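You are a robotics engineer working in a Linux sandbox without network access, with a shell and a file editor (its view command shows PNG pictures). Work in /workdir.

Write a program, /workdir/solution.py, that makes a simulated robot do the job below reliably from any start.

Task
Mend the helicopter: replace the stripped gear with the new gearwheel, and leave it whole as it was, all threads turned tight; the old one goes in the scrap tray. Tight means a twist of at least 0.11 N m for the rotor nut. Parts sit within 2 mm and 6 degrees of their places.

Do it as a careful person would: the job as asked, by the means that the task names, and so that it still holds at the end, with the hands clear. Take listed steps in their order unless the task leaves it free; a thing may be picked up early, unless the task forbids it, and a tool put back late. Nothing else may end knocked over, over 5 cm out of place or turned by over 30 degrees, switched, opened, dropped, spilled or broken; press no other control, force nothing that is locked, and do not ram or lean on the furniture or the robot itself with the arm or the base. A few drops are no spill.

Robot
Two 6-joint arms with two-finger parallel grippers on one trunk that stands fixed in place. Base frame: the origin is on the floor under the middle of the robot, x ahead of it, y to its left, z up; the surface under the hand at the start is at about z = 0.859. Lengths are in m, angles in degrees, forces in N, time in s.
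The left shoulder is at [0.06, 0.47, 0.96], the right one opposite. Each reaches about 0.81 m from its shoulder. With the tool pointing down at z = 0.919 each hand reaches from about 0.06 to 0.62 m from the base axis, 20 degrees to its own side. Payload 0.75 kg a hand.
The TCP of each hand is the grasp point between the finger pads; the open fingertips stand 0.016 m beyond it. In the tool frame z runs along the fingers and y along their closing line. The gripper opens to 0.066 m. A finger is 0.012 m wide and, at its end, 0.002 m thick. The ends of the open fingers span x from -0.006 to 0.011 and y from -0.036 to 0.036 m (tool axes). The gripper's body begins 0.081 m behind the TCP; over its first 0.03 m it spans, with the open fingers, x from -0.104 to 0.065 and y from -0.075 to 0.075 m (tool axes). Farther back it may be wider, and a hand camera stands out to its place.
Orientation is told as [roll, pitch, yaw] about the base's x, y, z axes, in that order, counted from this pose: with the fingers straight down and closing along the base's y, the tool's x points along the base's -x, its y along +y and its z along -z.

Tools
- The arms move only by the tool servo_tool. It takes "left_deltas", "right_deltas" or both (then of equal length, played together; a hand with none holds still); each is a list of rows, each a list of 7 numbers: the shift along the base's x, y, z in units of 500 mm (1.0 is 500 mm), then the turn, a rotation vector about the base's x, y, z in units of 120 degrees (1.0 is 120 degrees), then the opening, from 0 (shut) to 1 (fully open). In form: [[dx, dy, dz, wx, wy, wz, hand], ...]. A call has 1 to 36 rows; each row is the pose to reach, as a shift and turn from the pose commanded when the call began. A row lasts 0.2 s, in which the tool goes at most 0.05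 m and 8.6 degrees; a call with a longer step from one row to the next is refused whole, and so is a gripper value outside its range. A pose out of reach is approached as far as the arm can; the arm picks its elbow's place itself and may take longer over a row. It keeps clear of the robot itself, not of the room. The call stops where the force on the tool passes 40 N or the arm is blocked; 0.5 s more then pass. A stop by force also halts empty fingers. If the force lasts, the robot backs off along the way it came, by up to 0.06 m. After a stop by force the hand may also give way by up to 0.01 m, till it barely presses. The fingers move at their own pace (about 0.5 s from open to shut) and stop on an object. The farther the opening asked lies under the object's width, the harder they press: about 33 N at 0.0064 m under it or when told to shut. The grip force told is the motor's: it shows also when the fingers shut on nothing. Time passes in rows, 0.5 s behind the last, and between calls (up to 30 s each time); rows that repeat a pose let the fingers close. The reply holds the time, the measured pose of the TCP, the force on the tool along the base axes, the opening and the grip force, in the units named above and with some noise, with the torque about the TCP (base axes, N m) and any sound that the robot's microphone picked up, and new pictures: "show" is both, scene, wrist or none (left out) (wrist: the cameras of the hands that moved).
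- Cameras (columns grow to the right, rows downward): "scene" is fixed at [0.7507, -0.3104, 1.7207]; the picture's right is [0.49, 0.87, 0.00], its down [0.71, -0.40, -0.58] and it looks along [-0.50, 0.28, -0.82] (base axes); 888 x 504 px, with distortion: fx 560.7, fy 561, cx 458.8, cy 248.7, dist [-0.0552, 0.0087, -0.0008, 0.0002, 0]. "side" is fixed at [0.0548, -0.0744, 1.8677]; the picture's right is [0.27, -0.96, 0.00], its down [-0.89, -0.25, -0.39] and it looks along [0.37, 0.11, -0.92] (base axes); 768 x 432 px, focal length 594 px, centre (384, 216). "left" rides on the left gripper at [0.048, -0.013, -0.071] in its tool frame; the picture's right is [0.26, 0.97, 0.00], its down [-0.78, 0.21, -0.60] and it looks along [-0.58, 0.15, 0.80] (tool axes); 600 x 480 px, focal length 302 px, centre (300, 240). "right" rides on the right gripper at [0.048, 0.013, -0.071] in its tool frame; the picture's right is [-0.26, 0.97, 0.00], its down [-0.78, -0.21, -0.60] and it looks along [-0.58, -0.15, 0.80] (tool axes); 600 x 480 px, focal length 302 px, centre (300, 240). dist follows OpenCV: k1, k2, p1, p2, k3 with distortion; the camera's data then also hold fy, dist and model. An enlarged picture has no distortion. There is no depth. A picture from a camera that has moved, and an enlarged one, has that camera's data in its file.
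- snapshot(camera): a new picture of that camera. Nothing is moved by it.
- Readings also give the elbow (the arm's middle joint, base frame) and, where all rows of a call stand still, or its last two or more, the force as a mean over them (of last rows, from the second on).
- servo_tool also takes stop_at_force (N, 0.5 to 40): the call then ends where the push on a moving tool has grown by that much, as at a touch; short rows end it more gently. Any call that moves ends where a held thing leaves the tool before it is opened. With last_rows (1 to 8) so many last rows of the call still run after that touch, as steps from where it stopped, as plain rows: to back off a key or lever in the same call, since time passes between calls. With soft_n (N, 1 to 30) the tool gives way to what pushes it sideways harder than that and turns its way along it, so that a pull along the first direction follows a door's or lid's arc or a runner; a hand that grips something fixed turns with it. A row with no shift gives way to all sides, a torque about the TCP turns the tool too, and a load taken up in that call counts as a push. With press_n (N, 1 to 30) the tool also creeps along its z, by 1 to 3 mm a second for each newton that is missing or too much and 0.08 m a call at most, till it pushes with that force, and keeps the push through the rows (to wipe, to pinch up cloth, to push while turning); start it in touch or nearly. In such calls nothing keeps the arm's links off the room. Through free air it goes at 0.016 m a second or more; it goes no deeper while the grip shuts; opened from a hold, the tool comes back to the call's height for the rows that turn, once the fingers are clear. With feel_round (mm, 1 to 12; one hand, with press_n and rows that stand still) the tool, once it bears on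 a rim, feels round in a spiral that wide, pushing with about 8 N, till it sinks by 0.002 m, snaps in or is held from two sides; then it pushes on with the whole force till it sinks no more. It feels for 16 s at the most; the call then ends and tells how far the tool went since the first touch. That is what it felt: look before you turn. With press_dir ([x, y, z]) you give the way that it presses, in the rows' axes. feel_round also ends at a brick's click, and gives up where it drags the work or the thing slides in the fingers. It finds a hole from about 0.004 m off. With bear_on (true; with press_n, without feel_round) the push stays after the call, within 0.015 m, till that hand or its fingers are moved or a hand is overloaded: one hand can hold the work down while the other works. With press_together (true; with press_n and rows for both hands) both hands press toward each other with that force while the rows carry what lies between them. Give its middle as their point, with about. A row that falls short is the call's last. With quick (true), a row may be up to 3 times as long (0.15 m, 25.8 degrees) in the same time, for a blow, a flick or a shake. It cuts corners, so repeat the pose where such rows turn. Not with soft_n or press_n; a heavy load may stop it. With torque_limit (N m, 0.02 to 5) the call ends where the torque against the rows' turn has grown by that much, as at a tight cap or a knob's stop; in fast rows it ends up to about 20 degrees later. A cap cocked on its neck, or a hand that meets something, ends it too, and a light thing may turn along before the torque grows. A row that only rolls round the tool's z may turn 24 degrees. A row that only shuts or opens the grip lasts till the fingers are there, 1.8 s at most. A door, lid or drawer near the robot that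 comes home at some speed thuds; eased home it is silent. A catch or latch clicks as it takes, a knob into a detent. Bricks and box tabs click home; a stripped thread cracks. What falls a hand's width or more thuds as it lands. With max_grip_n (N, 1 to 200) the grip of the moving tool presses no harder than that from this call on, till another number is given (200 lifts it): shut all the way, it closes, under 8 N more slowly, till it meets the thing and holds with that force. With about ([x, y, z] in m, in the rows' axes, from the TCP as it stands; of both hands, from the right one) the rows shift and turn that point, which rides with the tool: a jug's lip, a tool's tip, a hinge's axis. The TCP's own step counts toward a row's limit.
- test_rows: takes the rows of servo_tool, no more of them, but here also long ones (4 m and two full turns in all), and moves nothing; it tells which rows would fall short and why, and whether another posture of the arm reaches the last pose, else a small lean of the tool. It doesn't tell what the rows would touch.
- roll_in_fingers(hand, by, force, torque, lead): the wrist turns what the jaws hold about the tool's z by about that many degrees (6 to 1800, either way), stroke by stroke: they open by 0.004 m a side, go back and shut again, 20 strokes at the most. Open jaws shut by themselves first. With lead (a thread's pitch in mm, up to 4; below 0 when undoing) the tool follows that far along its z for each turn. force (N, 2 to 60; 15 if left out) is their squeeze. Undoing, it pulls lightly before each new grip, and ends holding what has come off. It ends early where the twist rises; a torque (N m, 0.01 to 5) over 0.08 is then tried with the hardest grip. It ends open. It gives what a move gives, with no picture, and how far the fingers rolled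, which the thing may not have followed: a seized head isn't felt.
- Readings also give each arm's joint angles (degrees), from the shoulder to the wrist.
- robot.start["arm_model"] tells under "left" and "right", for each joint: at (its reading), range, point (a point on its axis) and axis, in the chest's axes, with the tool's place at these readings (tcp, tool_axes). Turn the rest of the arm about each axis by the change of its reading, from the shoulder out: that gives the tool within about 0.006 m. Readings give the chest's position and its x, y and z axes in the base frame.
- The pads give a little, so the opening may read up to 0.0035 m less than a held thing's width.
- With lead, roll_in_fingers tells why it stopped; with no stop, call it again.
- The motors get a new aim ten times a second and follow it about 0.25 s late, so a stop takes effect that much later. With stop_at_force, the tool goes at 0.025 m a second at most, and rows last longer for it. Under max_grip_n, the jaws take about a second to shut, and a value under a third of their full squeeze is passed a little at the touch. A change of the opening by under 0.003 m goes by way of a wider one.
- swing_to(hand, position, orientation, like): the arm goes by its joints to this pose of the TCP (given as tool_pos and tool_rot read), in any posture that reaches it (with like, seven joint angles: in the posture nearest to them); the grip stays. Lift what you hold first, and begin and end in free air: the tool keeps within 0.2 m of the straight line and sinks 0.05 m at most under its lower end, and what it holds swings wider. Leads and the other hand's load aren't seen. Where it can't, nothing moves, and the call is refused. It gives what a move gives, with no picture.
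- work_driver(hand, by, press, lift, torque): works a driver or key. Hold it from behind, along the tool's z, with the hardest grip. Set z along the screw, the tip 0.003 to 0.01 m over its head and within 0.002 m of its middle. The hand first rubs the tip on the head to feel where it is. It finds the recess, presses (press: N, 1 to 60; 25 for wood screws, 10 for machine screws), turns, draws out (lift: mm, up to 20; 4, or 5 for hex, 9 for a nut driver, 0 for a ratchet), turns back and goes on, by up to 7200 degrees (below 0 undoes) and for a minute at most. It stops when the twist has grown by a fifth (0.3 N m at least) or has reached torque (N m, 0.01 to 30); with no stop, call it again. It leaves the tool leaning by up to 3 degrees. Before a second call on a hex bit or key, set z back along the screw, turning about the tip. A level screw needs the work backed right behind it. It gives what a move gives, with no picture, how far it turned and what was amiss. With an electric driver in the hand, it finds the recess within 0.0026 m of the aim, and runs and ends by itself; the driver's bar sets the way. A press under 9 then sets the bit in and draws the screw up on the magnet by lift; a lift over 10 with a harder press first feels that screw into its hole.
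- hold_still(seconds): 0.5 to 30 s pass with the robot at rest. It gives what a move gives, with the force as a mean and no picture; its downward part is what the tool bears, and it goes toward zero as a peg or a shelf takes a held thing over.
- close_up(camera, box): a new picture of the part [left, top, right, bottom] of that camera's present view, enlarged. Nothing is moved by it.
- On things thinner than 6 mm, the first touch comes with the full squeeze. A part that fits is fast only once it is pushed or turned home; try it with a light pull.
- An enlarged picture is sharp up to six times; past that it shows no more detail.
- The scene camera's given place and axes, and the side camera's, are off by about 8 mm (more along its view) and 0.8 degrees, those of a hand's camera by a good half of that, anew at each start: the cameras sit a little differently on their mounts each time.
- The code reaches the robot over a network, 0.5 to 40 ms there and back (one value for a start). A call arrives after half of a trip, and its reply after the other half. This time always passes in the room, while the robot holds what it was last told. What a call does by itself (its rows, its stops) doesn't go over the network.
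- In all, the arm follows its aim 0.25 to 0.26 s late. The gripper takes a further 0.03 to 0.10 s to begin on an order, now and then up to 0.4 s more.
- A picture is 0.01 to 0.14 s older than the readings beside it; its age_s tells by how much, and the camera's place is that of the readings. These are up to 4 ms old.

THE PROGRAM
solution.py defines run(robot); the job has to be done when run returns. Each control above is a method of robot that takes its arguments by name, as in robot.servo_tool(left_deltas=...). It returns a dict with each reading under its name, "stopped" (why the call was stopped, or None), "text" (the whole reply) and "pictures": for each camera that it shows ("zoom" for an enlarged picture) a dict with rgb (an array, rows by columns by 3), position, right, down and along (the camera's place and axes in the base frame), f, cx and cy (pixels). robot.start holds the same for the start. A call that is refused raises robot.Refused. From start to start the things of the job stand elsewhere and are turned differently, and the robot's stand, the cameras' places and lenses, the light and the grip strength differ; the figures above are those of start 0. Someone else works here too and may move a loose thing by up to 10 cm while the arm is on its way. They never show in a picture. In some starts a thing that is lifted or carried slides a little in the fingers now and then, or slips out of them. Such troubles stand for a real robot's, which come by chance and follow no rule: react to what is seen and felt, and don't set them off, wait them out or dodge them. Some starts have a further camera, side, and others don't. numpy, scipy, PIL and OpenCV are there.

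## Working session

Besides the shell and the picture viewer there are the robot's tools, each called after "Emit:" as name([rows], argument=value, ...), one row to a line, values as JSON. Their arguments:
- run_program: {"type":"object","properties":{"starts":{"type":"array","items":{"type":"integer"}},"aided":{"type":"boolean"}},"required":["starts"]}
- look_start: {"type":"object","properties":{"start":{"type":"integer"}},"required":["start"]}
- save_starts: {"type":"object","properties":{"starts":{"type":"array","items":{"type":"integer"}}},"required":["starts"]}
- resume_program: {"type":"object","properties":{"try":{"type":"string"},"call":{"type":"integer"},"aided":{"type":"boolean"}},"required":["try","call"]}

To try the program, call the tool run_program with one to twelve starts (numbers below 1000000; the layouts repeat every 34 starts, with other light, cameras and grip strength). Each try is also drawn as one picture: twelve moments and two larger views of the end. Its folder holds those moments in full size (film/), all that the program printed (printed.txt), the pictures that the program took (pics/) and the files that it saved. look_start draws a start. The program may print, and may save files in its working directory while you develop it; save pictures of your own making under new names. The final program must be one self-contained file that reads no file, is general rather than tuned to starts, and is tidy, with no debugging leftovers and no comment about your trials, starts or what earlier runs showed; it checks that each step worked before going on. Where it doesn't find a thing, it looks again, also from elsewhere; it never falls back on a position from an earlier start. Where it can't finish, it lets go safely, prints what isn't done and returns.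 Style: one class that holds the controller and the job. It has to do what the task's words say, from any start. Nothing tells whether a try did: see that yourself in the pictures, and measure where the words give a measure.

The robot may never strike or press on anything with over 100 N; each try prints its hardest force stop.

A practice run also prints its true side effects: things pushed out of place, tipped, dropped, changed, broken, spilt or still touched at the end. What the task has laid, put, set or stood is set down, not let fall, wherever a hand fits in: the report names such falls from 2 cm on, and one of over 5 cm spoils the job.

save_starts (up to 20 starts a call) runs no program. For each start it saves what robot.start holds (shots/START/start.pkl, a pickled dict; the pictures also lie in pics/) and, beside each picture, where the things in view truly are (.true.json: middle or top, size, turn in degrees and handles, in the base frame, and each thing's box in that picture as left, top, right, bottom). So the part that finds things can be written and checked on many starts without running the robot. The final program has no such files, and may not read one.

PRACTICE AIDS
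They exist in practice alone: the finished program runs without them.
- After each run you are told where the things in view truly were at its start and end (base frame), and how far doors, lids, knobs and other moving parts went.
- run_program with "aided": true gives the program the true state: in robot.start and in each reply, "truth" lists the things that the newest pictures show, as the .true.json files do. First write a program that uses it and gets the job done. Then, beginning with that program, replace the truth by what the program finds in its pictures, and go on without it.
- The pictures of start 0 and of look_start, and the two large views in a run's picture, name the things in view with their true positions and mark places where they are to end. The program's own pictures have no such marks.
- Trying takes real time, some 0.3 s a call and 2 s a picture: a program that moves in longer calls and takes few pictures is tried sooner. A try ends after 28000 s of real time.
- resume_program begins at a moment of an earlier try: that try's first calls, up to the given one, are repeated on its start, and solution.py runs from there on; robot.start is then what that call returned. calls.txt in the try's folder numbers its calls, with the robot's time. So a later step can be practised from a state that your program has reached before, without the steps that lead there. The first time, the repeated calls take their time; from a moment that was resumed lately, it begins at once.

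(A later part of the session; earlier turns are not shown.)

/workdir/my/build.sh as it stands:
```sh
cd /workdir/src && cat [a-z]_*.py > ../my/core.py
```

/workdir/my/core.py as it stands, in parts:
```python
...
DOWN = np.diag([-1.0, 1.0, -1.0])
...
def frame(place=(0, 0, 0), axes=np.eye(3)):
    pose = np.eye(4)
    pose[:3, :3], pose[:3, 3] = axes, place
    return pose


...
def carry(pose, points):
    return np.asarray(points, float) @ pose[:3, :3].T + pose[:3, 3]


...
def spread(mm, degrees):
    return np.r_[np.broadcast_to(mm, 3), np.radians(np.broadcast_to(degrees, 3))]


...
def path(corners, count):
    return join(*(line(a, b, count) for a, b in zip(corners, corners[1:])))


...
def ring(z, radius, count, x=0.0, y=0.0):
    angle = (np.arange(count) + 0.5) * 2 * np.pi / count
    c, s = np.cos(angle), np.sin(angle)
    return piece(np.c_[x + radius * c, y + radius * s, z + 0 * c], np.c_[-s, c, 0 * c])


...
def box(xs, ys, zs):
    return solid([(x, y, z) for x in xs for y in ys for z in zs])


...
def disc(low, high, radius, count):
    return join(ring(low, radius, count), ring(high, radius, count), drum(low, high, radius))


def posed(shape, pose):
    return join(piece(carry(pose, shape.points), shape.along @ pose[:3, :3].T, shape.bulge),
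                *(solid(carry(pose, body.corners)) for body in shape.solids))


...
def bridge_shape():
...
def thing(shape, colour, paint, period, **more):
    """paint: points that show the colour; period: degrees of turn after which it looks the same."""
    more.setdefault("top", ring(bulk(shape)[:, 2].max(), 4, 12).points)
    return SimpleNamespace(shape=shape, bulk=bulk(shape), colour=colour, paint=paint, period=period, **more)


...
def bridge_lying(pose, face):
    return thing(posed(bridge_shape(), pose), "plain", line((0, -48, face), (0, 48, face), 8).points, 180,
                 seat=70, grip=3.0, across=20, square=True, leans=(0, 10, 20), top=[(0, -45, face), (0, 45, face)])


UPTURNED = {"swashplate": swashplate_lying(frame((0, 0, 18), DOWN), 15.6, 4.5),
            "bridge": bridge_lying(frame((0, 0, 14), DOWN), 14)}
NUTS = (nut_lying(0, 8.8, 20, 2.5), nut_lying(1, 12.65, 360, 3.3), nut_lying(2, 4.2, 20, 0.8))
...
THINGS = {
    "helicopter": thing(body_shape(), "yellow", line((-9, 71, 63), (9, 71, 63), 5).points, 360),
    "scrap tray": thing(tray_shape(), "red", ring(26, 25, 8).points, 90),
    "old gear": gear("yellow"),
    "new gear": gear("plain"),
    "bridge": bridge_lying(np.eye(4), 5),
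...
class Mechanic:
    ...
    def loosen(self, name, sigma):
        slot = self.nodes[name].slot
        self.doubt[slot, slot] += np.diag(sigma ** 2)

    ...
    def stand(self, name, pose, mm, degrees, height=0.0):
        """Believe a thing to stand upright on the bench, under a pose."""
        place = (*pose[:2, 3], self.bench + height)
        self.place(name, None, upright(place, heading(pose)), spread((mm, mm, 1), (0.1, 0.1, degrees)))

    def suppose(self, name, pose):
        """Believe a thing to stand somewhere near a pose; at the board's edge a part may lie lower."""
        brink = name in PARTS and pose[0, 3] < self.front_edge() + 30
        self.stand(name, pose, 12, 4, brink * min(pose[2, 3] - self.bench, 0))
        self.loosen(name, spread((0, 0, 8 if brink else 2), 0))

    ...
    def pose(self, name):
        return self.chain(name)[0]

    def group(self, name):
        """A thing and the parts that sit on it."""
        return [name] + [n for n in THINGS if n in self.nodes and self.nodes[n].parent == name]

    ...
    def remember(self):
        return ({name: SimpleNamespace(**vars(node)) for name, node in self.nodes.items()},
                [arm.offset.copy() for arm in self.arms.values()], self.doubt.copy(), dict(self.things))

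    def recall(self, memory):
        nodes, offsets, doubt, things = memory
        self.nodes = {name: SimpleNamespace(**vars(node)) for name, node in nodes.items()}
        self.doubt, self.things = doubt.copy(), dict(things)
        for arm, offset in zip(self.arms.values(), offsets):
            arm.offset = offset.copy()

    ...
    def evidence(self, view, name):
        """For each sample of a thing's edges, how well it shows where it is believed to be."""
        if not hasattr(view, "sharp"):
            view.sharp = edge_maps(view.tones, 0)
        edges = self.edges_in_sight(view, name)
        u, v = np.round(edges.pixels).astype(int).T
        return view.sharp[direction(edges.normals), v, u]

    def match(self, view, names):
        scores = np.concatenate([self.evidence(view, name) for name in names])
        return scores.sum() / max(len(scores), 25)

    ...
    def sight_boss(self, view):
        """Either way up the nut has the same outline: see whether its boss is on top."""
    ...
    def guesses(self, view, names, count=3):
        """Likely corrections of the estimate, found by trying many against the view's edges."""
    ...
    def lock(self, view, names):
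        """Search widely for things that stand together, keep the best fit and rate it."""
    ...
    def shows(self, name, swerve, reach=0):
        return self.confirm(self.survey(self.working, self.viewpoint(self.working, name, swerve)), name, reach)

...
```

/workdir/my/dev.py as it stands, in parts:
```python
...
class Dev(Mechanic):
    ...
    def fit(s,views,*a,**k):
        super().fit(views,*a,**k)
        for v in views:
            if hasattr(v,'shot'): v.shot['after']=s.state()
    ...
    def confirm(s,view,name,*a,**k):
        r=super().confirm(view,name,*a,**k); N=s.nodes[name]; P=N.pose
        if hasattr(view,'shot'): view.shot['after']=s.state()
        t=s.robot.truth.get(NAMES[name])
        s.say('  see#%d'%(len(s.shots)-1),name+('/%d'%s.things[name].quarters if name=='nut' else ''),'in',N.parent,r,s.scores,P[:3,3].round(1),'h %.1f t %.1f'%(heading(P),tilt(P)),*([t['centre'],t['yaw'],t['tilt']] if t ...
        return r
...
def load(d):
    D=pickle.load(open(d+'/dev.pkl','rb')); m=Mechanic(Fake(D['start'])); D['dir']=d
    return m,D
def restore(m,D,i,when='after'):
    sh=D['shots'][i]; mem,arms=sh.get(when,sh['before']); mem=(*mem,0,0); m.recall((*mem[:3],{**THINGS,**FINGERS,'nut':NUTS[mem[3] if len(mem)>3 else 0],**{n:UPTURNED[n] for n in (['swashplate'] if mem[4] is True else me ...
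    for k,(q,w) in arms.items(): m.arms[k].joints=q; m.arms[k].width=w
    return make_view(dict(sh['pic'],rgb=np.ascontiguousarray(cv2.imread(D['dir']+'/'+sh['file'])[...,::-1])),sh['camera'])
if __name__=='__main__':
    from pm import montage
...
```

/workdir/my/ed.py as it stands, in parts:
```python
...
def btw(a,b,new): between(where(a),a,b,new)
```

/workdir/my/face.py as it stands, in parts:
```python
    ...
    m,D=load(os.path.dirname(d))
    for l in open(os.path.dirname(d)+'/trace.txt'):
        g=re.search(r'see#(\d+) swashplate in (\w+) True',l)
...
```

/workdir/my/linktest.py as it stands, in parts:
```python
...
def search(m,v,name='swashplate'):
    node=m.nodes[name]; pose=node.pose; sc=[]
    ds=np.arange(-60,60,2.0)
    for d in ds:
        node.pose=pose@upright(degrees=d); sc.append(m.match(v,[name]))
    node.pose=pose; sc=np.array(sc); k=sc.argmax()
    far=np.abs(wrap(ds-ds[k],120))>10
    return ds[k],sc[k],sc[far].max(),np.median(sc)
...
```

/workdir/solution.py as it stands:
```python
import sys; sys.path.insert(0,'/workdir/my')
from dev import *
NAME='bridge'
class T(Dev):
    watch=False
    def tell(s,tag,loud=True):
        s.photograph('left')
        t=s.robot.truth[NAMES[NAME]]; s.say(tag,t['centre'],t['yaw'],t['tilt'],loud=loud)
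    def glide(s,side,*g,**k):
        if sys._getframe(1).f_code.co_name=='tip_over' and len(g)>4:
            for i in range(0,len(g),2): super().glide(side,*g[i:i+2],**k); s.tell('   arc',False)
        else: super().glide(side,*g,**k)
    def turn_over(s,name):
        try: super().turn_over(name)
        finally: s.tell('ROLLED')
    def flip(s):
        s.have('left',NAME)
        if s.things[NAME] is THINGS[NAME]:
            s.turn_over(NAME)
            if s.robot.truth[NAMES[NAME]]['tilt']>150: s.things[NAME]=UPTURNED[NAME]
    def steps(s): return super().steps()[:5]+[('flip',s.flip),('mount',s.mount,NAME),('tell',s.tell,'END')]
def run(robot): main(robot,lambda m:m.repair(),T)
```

View /workdir/my/m.png

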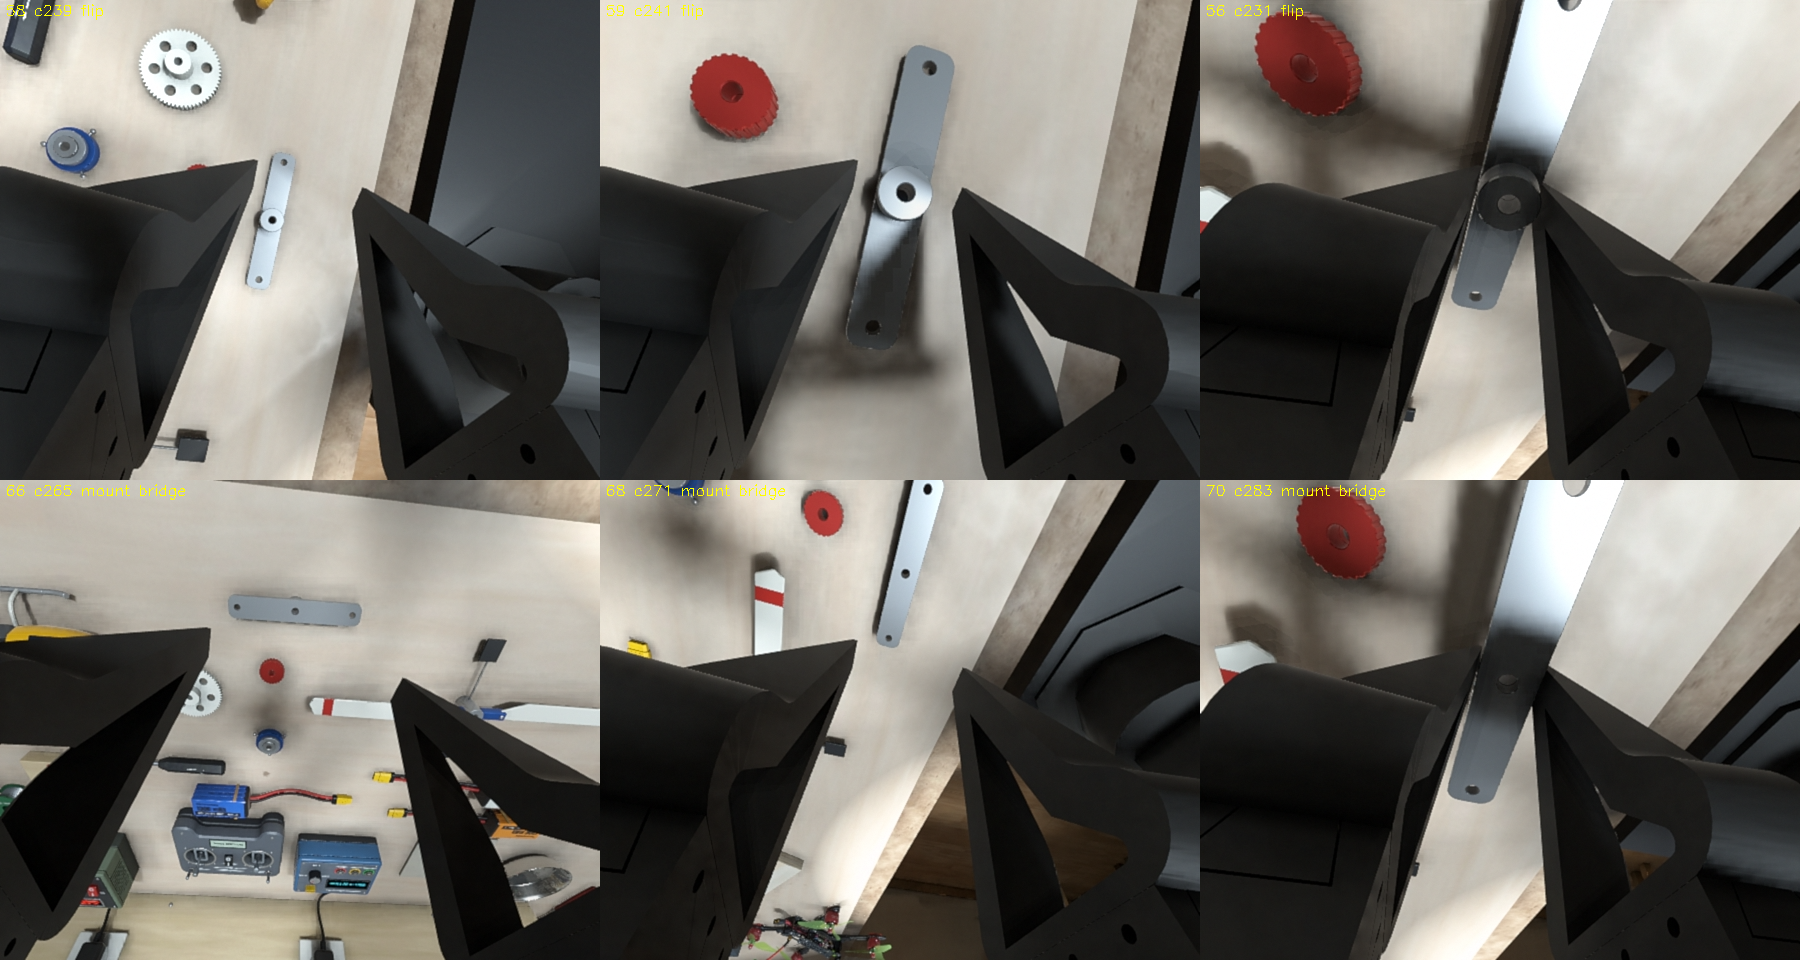

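```bash
cd /workdir/my; cat ed.py; cat > e1.py <<'EOF'
from ed import *
s('''def bridge_shape():
    pieces = [box((-10, 10), (-58, 58), (0, 4.8)), disc(4.8, 14, 10, 16), ring(14, 3.35, 8)]
    for s in (1, -1):
        pieces += [line((s * 10, -54, z), (s * 10, 54, z), 14) for z in (0, 4.8)]
        pieces += [path([(x, s * y, 4.8) for x, y in [(-10, 56.2), (-6.2, 60.1), (6.2, 60.1), (10, 56.2)]], 2),
                   ring(4.8, 2.8, 6, 0, s * 52.1)]
''','''def bridge_shape(face):
    """face is the height of the plate's side that shows."""
    pieces = [box((-10, 10), (-58, 58), (0, 4.8)), disc(4.8, 14, 10, 16), ring(14, 3.35, 8), ring(0, 3.35, 8)]
    for s in (1, -1):
        pieces += [line((s * 10, -54, z), (s * 10, 54, z), 14) for z in (0, 4.8)]
        pieces += [path([(x, s * y, face) for x, y in [(-10, 56.2), (-6.2, 60.1), (6.2, 60.1), (10, 56.2)]], 2),
                   ring(face, 2.8, 6, 0, s * 52.1)]
''')
s('''def bridge_lying(pose, face):
    return thing(posed(bridge_shape(), pose), "plain", line((0, -48, face), (0, 48, face), 8).points, 180,
                 seat=70, grip=3.0, across=20, square=True, leans=(0, 10, 20), top=[(0, -45, face), (0, 45, face)])
''','''def bridge_lying(pose, face):
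    plate = carry(pose, line((0, -51, face), (0, 51, face), 8).points)
    return thing(posed(bridge_shape(face), pose), "plain", plate, 180, seat=70, grip=3.0, across=20, square=True,
                 leans=(0, 10, 20), top=plate[[0, -1]], middle=plate[0, 2])
''')
s('bridge_lying(frame((0, 0, 14), DOWN), 14)','bridge_lying(frame((0, 0, 14), DOWN), 0)')
s('bridge_lying(np.eye(4), 5)','bridge_lying(np.eye(4), 4.8)')
EOF
python3 e1.py && bash build.sh; cat > bt.py <<'EOF'
from dev import *
import glob,re
from multiprocessing import Pool
def job(d):
    out=[]
    try: m,D=load(d)
    except Exception as e: return out
    for line in open(d+'/trace.txt'):
        g=re.search(r'see#(\d+) bridge in (None|left) True',line)
        if not g: continue
        i=int(g.group(1)); tl=float(line.split()[-1])
        try: v=restore(m,D,i)
        except Exception as e: continue
        name='bridge'; cur=m.things[name]; res=[]
        true=UPTURNED[name] if tl>150 else THINGS[name]
        if cur is not true or 20<tl<150: continue
        other=THINGS[name] if cur is UPTURNED[name] else UPTURNED[name]
        def swap(to):
            about=m.things[name]; m.things[name]=to
            N=m.nodes[name]
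            if N.parent: N.pose=N.pose@frame((0,0,about.middle-to.middle))
            else:
                eye=carry(inv(m.pose(name)),m.pose(v.camera)[:3,3])-(0,0,about.middle)
                N.pose=N.pose@frame(eye*(1,1,0)*(to.middle-about.middle)/eye[2])
            m.loosen(name,spread(2,0)); m.fit([v],[name])
            return m.evidence(v,name).sum(), m.match(v,[name])
        a=(m.evidence(v,name).sum(),m.match(v,[name])); b=swap(other); c=swap(true)
        out.append((d[-12:],i,g.group(2),tl,*np.round([a[0],b[0],c[0]],1),*np.round([a[1],b[1],c[1]],2)))
    return out
if __name__=='__main__':
    ds=[d[:-8] for p in sys.argv[1:] for d in sorted(glob.glob('../runs/%s*/dev.pkl'%p))]
    with Pool(4) as P:
        for o in P.map(job,ds):
            for r in o: print(*r)
EOF
nproc; time OMP_NUM_THREADS=1 python3 bt.py 055
```

```text
def sub(f,a,b,n=1):
    s=open(f).read(); assert s.count(a)==n,(f,a,s.count(a)); open(f,'w').write(s.replace(a,b))
def between(f,a,b,new):
    s=open(f).read(); i=s.index(a); j=s.index(b,i) if b else len(s); open(f,'w').write(s[:i]+new+s[j:])
import glob
def where(a):
    r=[f for f in sorted(glob.glob('/workdir/src/[a-z]_*.py')) if a in open(f).read()]; assert len(r)==1,(a,r); return r[0]
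def s(a,b,n=1): sub(where(a),a,b,n)
def btw(a,b,new): between(where(a),a,b,new)
2
055_start240 56 left 0.0 44.7 36.1 45.3 0.57 0.59 0.57
055_start240 58 left 1.0 43.6 31.8 43.1 0.54 0.51 0.53
055_start240 59 None 0.0 51.7 36.4 51.6 0.55 0.52 0.55
055_start240 60 None 0.0 51.5 39.7 51.2 0.52 0.51 0.52
055_start240 61 None 0.0 55.7 32.2 55.1 0.58 0.41 0.57
055_start240 68 None 180.0 48.2 40.9 48.9 0.6 0.42 0.61
055_start240 69 None 180.0 43.8 35.6 42.7 0.55 0.36 0.53
055_start240 70 None 180.0 46.6 45.1 47.2 0.6 0.46 0.6
055_start240 71 None 180.0 44.5 36.3 48.5 0.6 0.37 0.66
055_start240 72 left 180.0 38.7 39.3 41.8 0.59 0.44 0.64
055_start240 74 left 179.0 35.4 36.6 41.3 0.53 0.41 0.63
055_start240 75 None 180.0 43.8 34.8 43.9 0.59 0.36 0.59
055_start240 76 None 180.0 45.1 46.5 44.6 0.58 0.47 0.57
055_start240 77 None 180.0 41.5 36.2 34.7 0.53 0.38 0.44
055_start240 84 None 0.0 62.6 45.9 61.6 0.65 0.57 0.64
055_start240 85 None 0.0 59.9 43.3 59.6 0.61 0.54 0.61
055_start240 86 None 0.0 59.8 41.1 59.4 0.61 0.53 0.61
055_start240 87 None 0.0 52.1 32.6 52.1 0.56 0.49 0.56
055_start240 88 left 0.0 42.9 34.1 42.8 0.54 0.55 0.54
055_start240 90 left 1.0 48.6 37.8 48.9 0.59 0.61 0.6
055_start240 92 left 0.0 35.7 29.6 36.4 0.5 0.55 0.51
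055_start276 54 left 0.0 40.9 27.0 42.5 0.6 0.56 0.6
055_start276 56 left 1.0 40.0 27.3 39.6 0.59 0.58 0.58
055_start276 57 None 0.0 53.9 34.4 53.8 0.66 0.57 0.66
055_start276 58 None 0.0 68.9 57.6 67.8 0.61 0.63 0.6
055_start276 59 None 0.0 56.1 25.0 56.3 0.58 0.33 0.58
055_start276 66 None 180.0 44.5 43.5 47.0 0.57 0.44 0.6
055_start276 67 None 180.0 43.8 32.5 43.5 0.55 0.34 0.54
055_start276 68 None 180.0 39.9 40.4 42.1 0.63 0.49 0.67
055_start276 69 None 180.0 40.5 31.6 42.4 0.64 0.37 0.67
055_start276 70 left 180.0 35.1 33.2 34.7 0.67 0.43 0.64
055_start276 72 left 179.0 26.2 26.5 29.5 0.52 0.36 0.57
055_start276 73 None 180.0 34.9 28.4 39.5 0.55 0.33 0.63
055_start276 74 None 180.0 53.7 54.3 53.8 0.69 0.55 0.69
055_start276 75 None 180.0 38.3 30.5 33.9 0.49 0.32 0.43
055_start276 82 None 0.0 60.0 43.3 59.6 0.62 0.54 0.61
055_start276 83 None 0.0 74.5 52.8 73.8 0.66 0.59 0.66
055_start276 84 None 0.0 56.0 30.1 56.0 0.63 0.46 0.63
055_start276 85 None 0.0 44.7 23.8 45.0 0.56 0.41 0.56
055_start276 86 left 0.0 34.3 21.9 37.6 0.57 0.5 0.62
055_start276 88 left 0.0 38.4 23.4 39.0 0.63 0.53 0.64
055_start276 90 left 0.0 36.9 25.0 38.0 0.62 0.57 0.63
055_start276 92 left 0.0 25.1 18.5 26.1 0.5 0.53 0.53
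055_start294 54 left 0.0 40.8 30.2 40.9 0.56 0.58 0.56
055_start294 56 left 1.0 45.7 30.6 45.5 0.63 0.59 0.62
055_start294 57 None 0.0 50.5 36.5 50.9 0.59 0.57 0.59
055_start294 58 None 0.0 57.5 46.1 56.8 0.58 0.59 0.57
055_start294 59 None 0.0 59.8 27.0 58.5 0.62 0.35 0.61
055_start294 66 None 180.0 50.5 41.4 51.2 0.63 0.42 0.64
055_start294 67 None 180.0 43.5 39.1 47.6 0.54 0.4 0.59
055_start294 68 None 180.0 48.7 50.4 48.9 0.67 0.54 0.7
055_start294 69 None 180.0 38.3 32.0 44.1 0.57 0.34 0.67
055_start294 70 left 180.0 35.8 36.0 38.0 0.64 0.46 0.67
055_start294 72 left 180.0 37.8 34.0 39.0 0.68 0.44 0.71
055_start294 73 None 180.0 37.6 31.1 41.9 0.54 0.33 0.63
055_start294 74 None 180.0 50.2 49.9 50.6 0.64 0.5 0.65
055_start294 76 None 180.0 51.7 49.1 53.5 0.66 0.5 0.69
055_start294 77 None 180.0 44.7 44.6 50.0 0.57 0.45 0.64
055_start294 79 None 180.0 47.8 50.6 52.2 0.65 0.54 0.72
055_start294 80 None 180.0 32.0 28.6 42.6 0.48 0.31 0.64
055_start294 81 left 180.0 38.7 34.7 39.0 0.64 0.42 0.64
055_start294 83 left 179.0 40.3 37.2 41.6 0.69 0.46 0.72
055_start294 84 None 180.0 38.5 33.1 41.1 0.55 0.35 0.61
055_start294 85 None 180.0 50.1 51.4 51.0 0.64 0.52 0.65
055_start294 86 None 180.0 40.1 31.7 35.8 0.51 0.33 0.46
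055_start294 93 None 0.0 64.2 49.0 62.7 0.66 0.61 0.65
055_start294 94 None 0.0 61.8 43.1 62.1 0.63 0.54 0.63
055_start294 95 None 0.0 59.3 35.6 60.8 0.66 0.53 0.67
055_start294 96 None 0.0 52.9 30.7 52.9 0.62 0.49 0.62
055_start294 97 left 0.0 44.5 31.4 45.0 0.62 0.63 0.62
055_start294 99 left 1.0 38.3 26.1 36.1 0.54 0.57 0.53
055_start294 101 left 1.0 40.6 28.8 41.0 0.56 0.58 0.57
055_start294 103 left 1.0 41.3 30.7 41.3 0.57 0.61 0.57
055_start294 105 left 1.0 33.4 22.9 34.3 0.52 0.52 0.54
real	0m5.864s
user	0m8.894s
sys	0m0.619s
```

```bash
cd /workdir/my; cat > e2.py <<'EOF'
from ed import *
btw('''    def sight_boss(self, view):''','''    def guesses(''','''    def sight_boss(self, view, name):
        """Either way up the nut and the bridge have the same outline: see whether the boss is on top."""
        memory, about, before = self.remember(), self.things[name], self.evidence(view, name)
        if name == "nut":
            other, way, bar = NUTS[2 - about.quarters], np.array([0, 0, -1]), 0.0
        else:  # its plate slides along the line of sight
            eye = carry(inv(self.pose(name)), self.pose(view.camera)[:3, 3])
            other, way, bar = THINGS[name] if about is UPTURNED[name] else UPTURNED[name], eye / eye[2] - (0, 0, 1), 0.25
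            self.loosen(name, spread(2, 0))
        self.things[name] = other
        self.nodes[name].pose = self.nodes[name].pose @ frame(way * (other.middle - about.middle))
        self.fit([view], [name])
        if (self.evidence(view, name) - bar).sum() < (before - bar).sum() + 3:
            self.recall(memory)

''')
s('''        if name == "nut" and loose and not self.things[name].square:
            self.sight_boss(view)
''','''        if (name == "nut" and loose and not self.things[name].square) or (name == "bridge" and on_bench):
            self.sight_boss(view, name)
''')
s('''        loose = self.nodes[name].parent != "helicopter"
        if name == "swashplate":''','''        loose, on_bench = self.nodes[name].parent != "helicopter", not self.nodes[name].parent
        if name == "swashplate":''')
s('''            other, way, bar = THINGS[name] if about is UPTURNED[name] else UPTURNED[name], eye / eye[2] - (0, 0, 1), 0.25
''','''            other = THINGS[name] if about is UPTURNED[name] else UPTURNED[name]
            way, bar = eye / eye[2] - (0, 0, 1), 0.25
''')
EOF
python3 e2.py && bash build.sh; cat > bt.py <<'EOF'
from dev import *
import glob,re
from multiprocessing import Pool
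def job(d):
    out=[]
    try: m,D=load(d)
    except Exception as e: return out
    for line in open(d+'/trace.txt'):
        g=re.search(r'see#(\d+) bridge in (None) True',line)
        if not g: continue
        i=int(g.group(1)); tl=float(line.split()[-1])
        try: v=restore(m,D,i)
        except Exception as e: continue
        name='bridge'; cur=m.things[name]
        true=UPTURNED[name] if tl>150 else THINGS[name]
        other=THINGS[name] if true is UPTURNED[name] else UPTURNED[name]
        if 20<tl<150: continue
        m.bench=m.pose('helicopter')[2,3]
        mem=m.remember(); P=m.pose(name)
        m.things[name]=true
        ok=m.confirm(v,name); keep=m.things[name] is true
        m.recall(mem); m.things[name]=other; m.stand(name,P,12,4); m.loosen(name,spread((0,0,2),0))
        ok2=m.confirm(v,name); fixed=m.things[name] is true; err=(m.pose(name)-P)[:3,3]
        out.append((d[-12:],i,tl,ok,keep,ok2,fixed,err.round(1)))
    return out
if __name__=='__main__':
    ds=[d[:-8] for p in sys.argv[1:] for d in sorted(glob.glob('../runs/%s*/dev.pkl'%p))]
    R=[]
    with Pool(2) as P:
        for o in P.map(job,ds): R+=o
    for r in R:
        if not all(r[3:7]) or r[2]>150: print(*r)
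    print(len(R),[sum(r[k] for r in R) for k in range(3,7)])
EOF
ls -d ../runs/*/dev.pkl | wc -l; time OMP_NUM_THREADS=1 timeout 200 python3 bt.py 055 04 03
```

```text
122
055_start240 68 180.0 True True True False [ 1.4 -0.2  5.6]
055_start240 69 180.0 True True True True [-1.4  1.3  0.6]
055_start240 70 180.0 True True True True [-0.6  0.4 -1.5]
055_start240 71 180.0 True True True True [-0.8  3.5  0.1]
055_start240 75 180.0 True True True False [-0.  -0.2  9.1]
055_start240 76 180.0 True True True True [-0.2 -0.6  0.1]
055_start240 77 180.0 True True True False [-0.3  0.7  6. ]
055_start276 58 0.0 True True True False [ 0.1 -0.1 -5. ]
055_start276 66 180.0 True True True True [-0.8 -1.7 -0.5]
055_start276 67 180.0 True True True True [ 3.9 -0.  -0.3]
055_start276 68 180.0 True True True True [-0.3 -1.6 -0.9]
055_start276 69 180.0 True True True False [-0.3 -3.7  8.9]
055_start276 73 180.0 True True True False [-0.2 -3.   8.8]
055_start276 74 180.0 True True True True [-0.3  0.9 -0.4]
055_start276 75 180.0 True True True False [-0.5 -0.8  6.6]
055_start294 66 180.0 True True True True [2.2 0.2 1. ]
055_start294 67 180.0 True True True True [ 2.1  0.  -2.7]
055_start294 68 180.0 True True True True [-0.5 -1.4  0.4]
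055_start294 69 180.0 True True True False [-0.2 -4.5  9.2]
055_start294 73 180.0 True True True False [-0.1 -3.6  9.3]
055_start294 74 180.0 True True True True [-0.2  0.5  0.1]
055_start294 76 180.0 True True True True [-0.7  1.  -0.7]
055_start294 77 180.0 True True True True [-0.5  1.5 -1.2]
055_start294 79 180.0 True True True True [-0.3 -1.  -0.6]
055_start294 80 180.0 True True True True [-0.5 -1.8 -0.9]
055_start294 84 180.0 True True True True [ 0.  -4.7  1.8]
055_start294 85 180.0 True True True True [-0.2  0.4  0.1]
055_start294 86 180.0 True True True False [-0.4 -0.8  6.7]
055_start294 96 0.0 True True True False [ 2.1 -7.4 -0.7]
042_start264 72 0.0 True True True False [-0.7  6.6 -0.8]
031_start215 81 0.0 True True True False [ 0.2  0.  -8. ]
031_start216 77 0.0 True True True False [ 1.8 -9.9 -0.1]
031_start217 80 0.0 True True True False [ 2.5 -9.1 -0.3]
031_start220 77 0.0 True True True False [-0.3  6.3 -2.1]
032_start217 77 0.0 True True True False [ 2.7 -9.2 -0.1]
036_start219 47 0.0 True True True False [-0.   7.  -0.6]
037_start226 77 0.0 True True True False [ 2.4 -8.  -0.4]
037_start228 79 0.0 True True True False [  4.   -0.1 -10.6]
037_start229 85 0.0 True True True False [ 0.2 -0.  -7.8]
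037_start237 47 0.0 True True True False [ 3.1 -8.2  0.6]
037_start237 81 0.0 True True True False [ 3.2 -8.7 -0.7]
038_start238 47 0.0 True True True False [ 2.4  0.2 -9.4]
038_start241 87 0.0 True True True False [ 1.4 -4.5 -4.1]
038_start243 47 0.0 True True True False [ 0.1  6.7 -0.9]
038_start243 77 0.0 True True True False [ 0.3  0.3 -6.2]
038_start243 78 0.0 True True True False [ 0.1  6.3 -2.5]
038_start244 78 0.0 True True True False [ 0.3 -0.  -7.8]
039_start230 51 0.0 True True True False [-0.3  7.1 -0.6]
039_start230 88 0.0 True True True False [ 0.5  0.1 -9.2]
160 [160, 160, 160, 129]
real	0m33.046s
user	0m54.221s
sys	0m2.678s
```

```bash
cd /workdir/my; cat > e3.py <<'EOF'
from ed import *
btw('''    def sight_boss(self, view, name):''','''    def guesses(''','''    def sight_boss(self, view, name, other, bar):
        """Either way up the nut and the bridge have the same outline: see whether the other model suits better."""
        memory, about, proof = self.remember(), self.things[name], (self.evidence(view, name) - bar).sum()
        self.things[name] = other
        self.nodes[name].pose = self.nodes[name].pose @ frame((0, 0, about.middle - other.middle))
        self.fit([view], [name])
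        if (self.evidence(view, name) - bar).sum() < proof + 3:
            self.recall(memory)
        elif name == "bridge":
            self.suppose(name, self.pose(name))
            self.lock(view, [name])

''')
s('''        if (name == "nut" and loose and not self.things[name].square) or (name == "bridge" and on_bench):
            self.sight_boss(view, name)
''','''        if name == "nut" and loose and not self.things[name].square:
            self.sight_boss(view, name, NUTS[2 - self.things[name].quarters], 0)
        if name == "bridge" and not self.nodes[name].parent:
            self.sight_boss(view, name, UPTURNED[name] if self.things[name] is THINGS[name] else THINGS[name], 0.25)
''')
s('''        loose, on_bench = self.nodes[name].parent != "helicopter", not self.nodes[name].parent
''','''        loose = self.nodes[name].parent != "helicopter"
''')
EOF
python3 e3.py && bash build.sh; time OMP_NUM_THREADS=1 timeout 200 python3 bt.py 055 04 03
```

```text
055_start240 59 0.0 True True True False [-0.1  5.7 -2. ]
055_start240 68 180.0 True True True True [ 0.2 -0.1 -1.5]
055_start240 69 180.0 True True True True [-1.4  0.8 -1.5]
055_start240 70 180.0 True True True True [-0.7  0.2 -3.2]
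055_start240 71 180.0 True True True True [-0.8  0.5 -2.7]
055_start240 75 180.0 True True True True [-0.4 -0.3 -1.9]
055_start240 76 180.0 True True True True [-0.3 -0.5 -1.6]
055_start240 77 180.0 True True True True [-0.2  0.7 -2.4]
055_start276 57 0.0 True True True False [ 1.6 -6.4 -1. ]
055_start276 66 180.0 True True True False [ 1.3 -0.3  2.8]
055_start276 67 180.0 True True True True [ 0.5 -0.1 -1.7]
055_start276 68 180.0 True True True True [-0.6 -1.4 -2.4]
055_start276 69 180.0 True True True False [-0.3 -3.7  8.9]
055_start276 73 180.0 True True True False [-0.2 -3.   8.8]
055_start276 74 180.0 True True True True [-0.5  0.9 -2. ]
055_start276 75 180.0 True True True True [-0.4 -1.  -2. ]
055_start294 57 0.0 True True True False [ 1.3 -5.7 -1.9]
055_start294 66 180.0 True True True True [ 0.2  0.2 -1.2]
055_start294 67 180.0 True True True True [ 0.2  0.8 -0.9]
055_start294 68 180.0 True True True True [-0.8 -0.9 -1.7]
055_start294 69 180.0 True True True False [-0.2 -5.   9.3]
055_start294 73 180.0 True True True False [-0.1 -3.6  9.3]
055_start294 74 180.0 True True True True [-0.4  0.3 -1.4]
055_start294 76 180.0 True True True True [-0.7  0.9 -1.9]
055_start294 77 180.0 True True True True [-0.4  1.2 -2.1]
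055_start294 79 180.0 True True True True [-0.5 -0.7 -2.1]
055_start294 80 180.0 True True True True [-0.6 -0.5 -2.2]
055_start294 84 180.0 True True True True [-0.1 -0.8 -0.7]
055_start294 85 180.0 True True True True [-0.4  0.4 -1.2]
055_start294 86 180.0 True True True True [-0.2 -0.8 -1.7]
055_start294 96 0.0 True True True False [ 2.2 -7.3 -0.6]
042_start251 47 0.0 True True True False [ 1.7 -6.7 -0.4]
042_start255 47 0.0 True True True False [-0.1  6.  -1.6]
042_start264 72 0.0 True True True False [-0.7  6.6 -0.8]
043_start251 47 0.0 True True True False [ 1.8 -6.8 -0.4]
043_start255 47 0.0 True True True False [-0.   6.9 -0.3]
044_start255 47 0.0 True True True False [ 1.  -5.7 -2.1]
031_start215 49 0.0 True True True False [ 0.6 -5.7 -2.3]
031_start216 47 0.0 True True True False [ 1.7 -7.3  0. ]
031_start216 77 0.0 True True True False [ 1.8 -9.8 -0.2]
031_start217 47 0.0 True True True False [ 2.3 -6.6 -0.4]
031_start217 80 0.0 True True True False [ 2.4 -8.  -1. ]
031_start219 47 0.0 True True True False [ 0.8 -4.7 -2.9]
031_start219 77 0.0 True True True False [ 0.8 -5.6 -3. ]
031_start220 47 0.0 True True True False [-0.2  7.1 -0.1]
031_start220 77 0.0 True True True False [-0.3  6.3 -2.1]
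031_start221 47 0.0 True True True False [ 1.4 -7.2 -0.3]
031_start221 83 0.0 True True True False [ 0.7 -4.  -4.5]
031_start222 47 0.0 True True True False [ 1.6 -5.9 -1.9]
031_start223 48 0.0 True True True False [-0.7  6.3 -1.1]
031_start223 78 0.0 True True True False [-1.   5.9 -2.7]
031_start224 47 0.0 True True True False [-0.8  6.8 -0.2]
031_start224 88 0.0 True True True False [-0.8  6.6 -1.6]
031_start225 47 0.0 True True True False [ 1.1 -5.9 -1.6]
031_start225 77 0.0 True True True False [ 0.4 -3.2 -5.8]
032_start217 47 0.0 True True True False [ 2.5 -6.7 -0.3]
032_start217 77 0.0 True True True False [ 2.5 -7.8 -1.2]
033_start214 58 0.0 True True True False [ 1.1 -6.4 -1.3]
033_start217 47 0.0 True True True False [ 2.2 -6.7 -0.6]
036_start214 61 0.0 True True True False [ 1.5 -6.4 -1.2]
036_start214 156 0.0 True True True False [-1.4 -1.8 -5. ]
036_start219 47 0.0 True True True False [-0.   7.  -0.6]
037_start226 47 0.0 True True True False [ 2.2 -6.6  0.1]
037_start226 77 0.0 True True True False [ 2.3 -8.1 -0.4]
037_start228 49 0.0 True True True False [-2.8 -0.4 -8.2]
037_start228 79 0.0 True True True False [  4.   -0.1 -10.6]
037_start229 49 0.0 True True True False [ 0.7 -5.7 -2.3]
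037_start232 47 0.0 True True True False [ 0.2 -3.9 -4.2]
037_start232 77 0.0 True True True False [ 0.2 -3.2 -5.7]
037_start234 47 0.0 True True True False [ 2.2 -6.7 -0.8]
037_start236 47 0.0 True True True False [ 1.5 -5.8 -1.9]
037_start237 47 0.0 True True True False [ 3.1 -8.2  0.6]
037_start237 81 0.0 True True True False [ 3.1 -8.2 -1. ]
038_start238 47 0.0 True True True False [ 2.4  0.2 -9.4]
038_start238 78 0.0 True True True False [-5.  -0.9 -3.4]
038_start239 47 0.0 True True True False [ 0.2  6.8 -0.1]
038_start239 78 0.0 True True True False [ 0.1  6.7 -1.5]
038_start240 78 0.0 True True True False [-1.   0.2 -9.5]
038_start241 51 0.0 True True True False [ 2.5 -6.1 -0.8]
038_start241 87 0.0 True True True False [ 1.4 -4.5 -4.1]
038_start243 47 0.0 True True True False [ 0.1  6.7 -0.9]
038_start243 78 0.0 True True True False [ 0.2  6.3 -2.5]
038_start244 47 0.0 True True True False [ 0.7 -3.7 -4.2]
038_start246 49 0.0 True True True False [ 1.1 -5.2 -2.6]
038_start246 80 0.0 True True True False [ 0.3 -3.3 -5.9]
038_start247 49 0.0 True True True False [-0.1  6.7 -0.5]
038_start247 80 0.0 True True True False [-0.3  6.8 -1.9]
038_start248 80 0.0 True True True False [ 1.1 -4.8 -3.8]
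038_start249 47 0.0 True True True False [ 1.6 -6.5 -0.6]
038_start249 80 0.0 True True True False [ 0.9 -4.3 -4.1]
039_start230 51 0.0 True True True False [-0.3  7.1 -0.6]
039_start230 87 0.0 True True True False [-0.3  0.9  0.3]
039_start236 47 0.0 True True True False [ 2.1 -6.4 -1. ]
039_start236 80 0.0 True True True False [ 0.5 -3.6 -5.5]
160 [160, 160, 160, 88]
real	0m36.440s
user	1m7.499s
sys	0m1.712s
```

```bash
cd /workdir/my; cat > e4.py <<'EOF'
from ed import *
btw('''        self.things[name] = other
        self.nodes[name].pose = self.nodes[name].pose @ frame((0, 0, about.middle''','''    def guesses(''','''        self.things[name] = other
        if name == "nut":
            self.nodes[name].pose = self.nodes[name].pose @ frame((0, 0, about.middle - other.middle))
            self.fit([view], [name])
        else:
            self.suppose(name, self.pose(name))
            self.lock(view, [name])
        if (self.evidence(view, name) - bar).sum() < proof + 3:
            self.recall(memory)

''')
s(''', top=plate[[0, -1]], middle=plate[0, 2])''',''', top=plate[[0, -1]])''')
EOF
python3 e4.py && bash build.sh; time OMP_NUM_THREADS=1 timeout 300 python3 bt.py 055 04 03 | tail -45
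```

```text
055_start240 68 180.0 True True True True [ 0.2 -0.1 -1.5]
055_start240 69 180.0 True True True True [-1.   0.6 -1.3]
055_start240 70 180.0 True True True True [-0.5  0.2 -2.9]
055_start240 71 180.0 True True True True [-0.8  0.6 -2.7]
055_start240 75 180.0 True True True True [-0.  -0.2 -0.5]
055_start240 76 180.0 True True True True [-0.2 -0.4 -1.5]
055_start240 77 180.0 True True True True [-0.2  0.7 -2.4]
055_start276 66 180.0 True True True True [ 0.2 -0.5 -1.6]
055_start276 67 180.0 True True True True [ 0.4  0.  -1.7]
055_start276 68 180.0 True True True True [-0.4 -1.2 -2.4]
055_start276 69 180.0 True True True True [-0.1 -0.3 -0.7]
055_start276 73 180.0 True True True True [-0.1 -0.4 -0.7]
055_start276 74 180.0 True True True True [-0.4  0.8 -1.8]
055_start276 75 180.0 True True True True [-0.4 -0.9 -2. ]
055_start294 66 180.0 True True True True [ 0.2  0.2 -1.1]
055_start294 67 180.0 True True True True [ 0.2  0.7 -0.9]
055_start294 68 180.0 True True True True [-0.6 -0.9 -1.6]
055_start294 69 180.0 True True True True [-0.8 -0.2 -2.2]
055_start294 73 180.0 True True True True [-0.1 -0.7 -0.5]
055_start294 74 180.0 True True True True [-0.3  0.3 -1.3]
055_start294 76 180.0 True True True True [-0.5  0.8 -1.8]
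055_start294 77 180.0 True True True True [-0.2  1.  -2. ]
055_start294 79 180.0 True True True True [-0.4 -0.7 -2. ]
055_start294 80 180.0 True True True True [-0.7 -0.5 -2.2]
055_start294 84 180.0 True True True True [-0.  -0.8 -0.7]
055_start294 85 180.0 True True True True [-0.3  0.3 -1.1]
055_start294 86 180.0 True True True True [-0.3 -0.8 -1.8]
038_start243 77 0.0 True True True False [ 0.3  0.3 -6.2]
160 [160, 160, 160, 159]
real	0m52.154s
user	1m34.039s
sys	0m2.108s
```

```bash
cd /workdir; bash my/build.sh; python3 -m pyflakes my/core.py 2>&1 | head; awk 'length>120' my/core.py | head; cp my/core.py my/core_v10.py; rm -rf my/src_v10; cp -r src my/src_v10; cp solution.py my/bridge_harness.py; cp my/core.py solution.py; python3 -c "import solution"
```

```text
python3.13: No module named pyflakes
```

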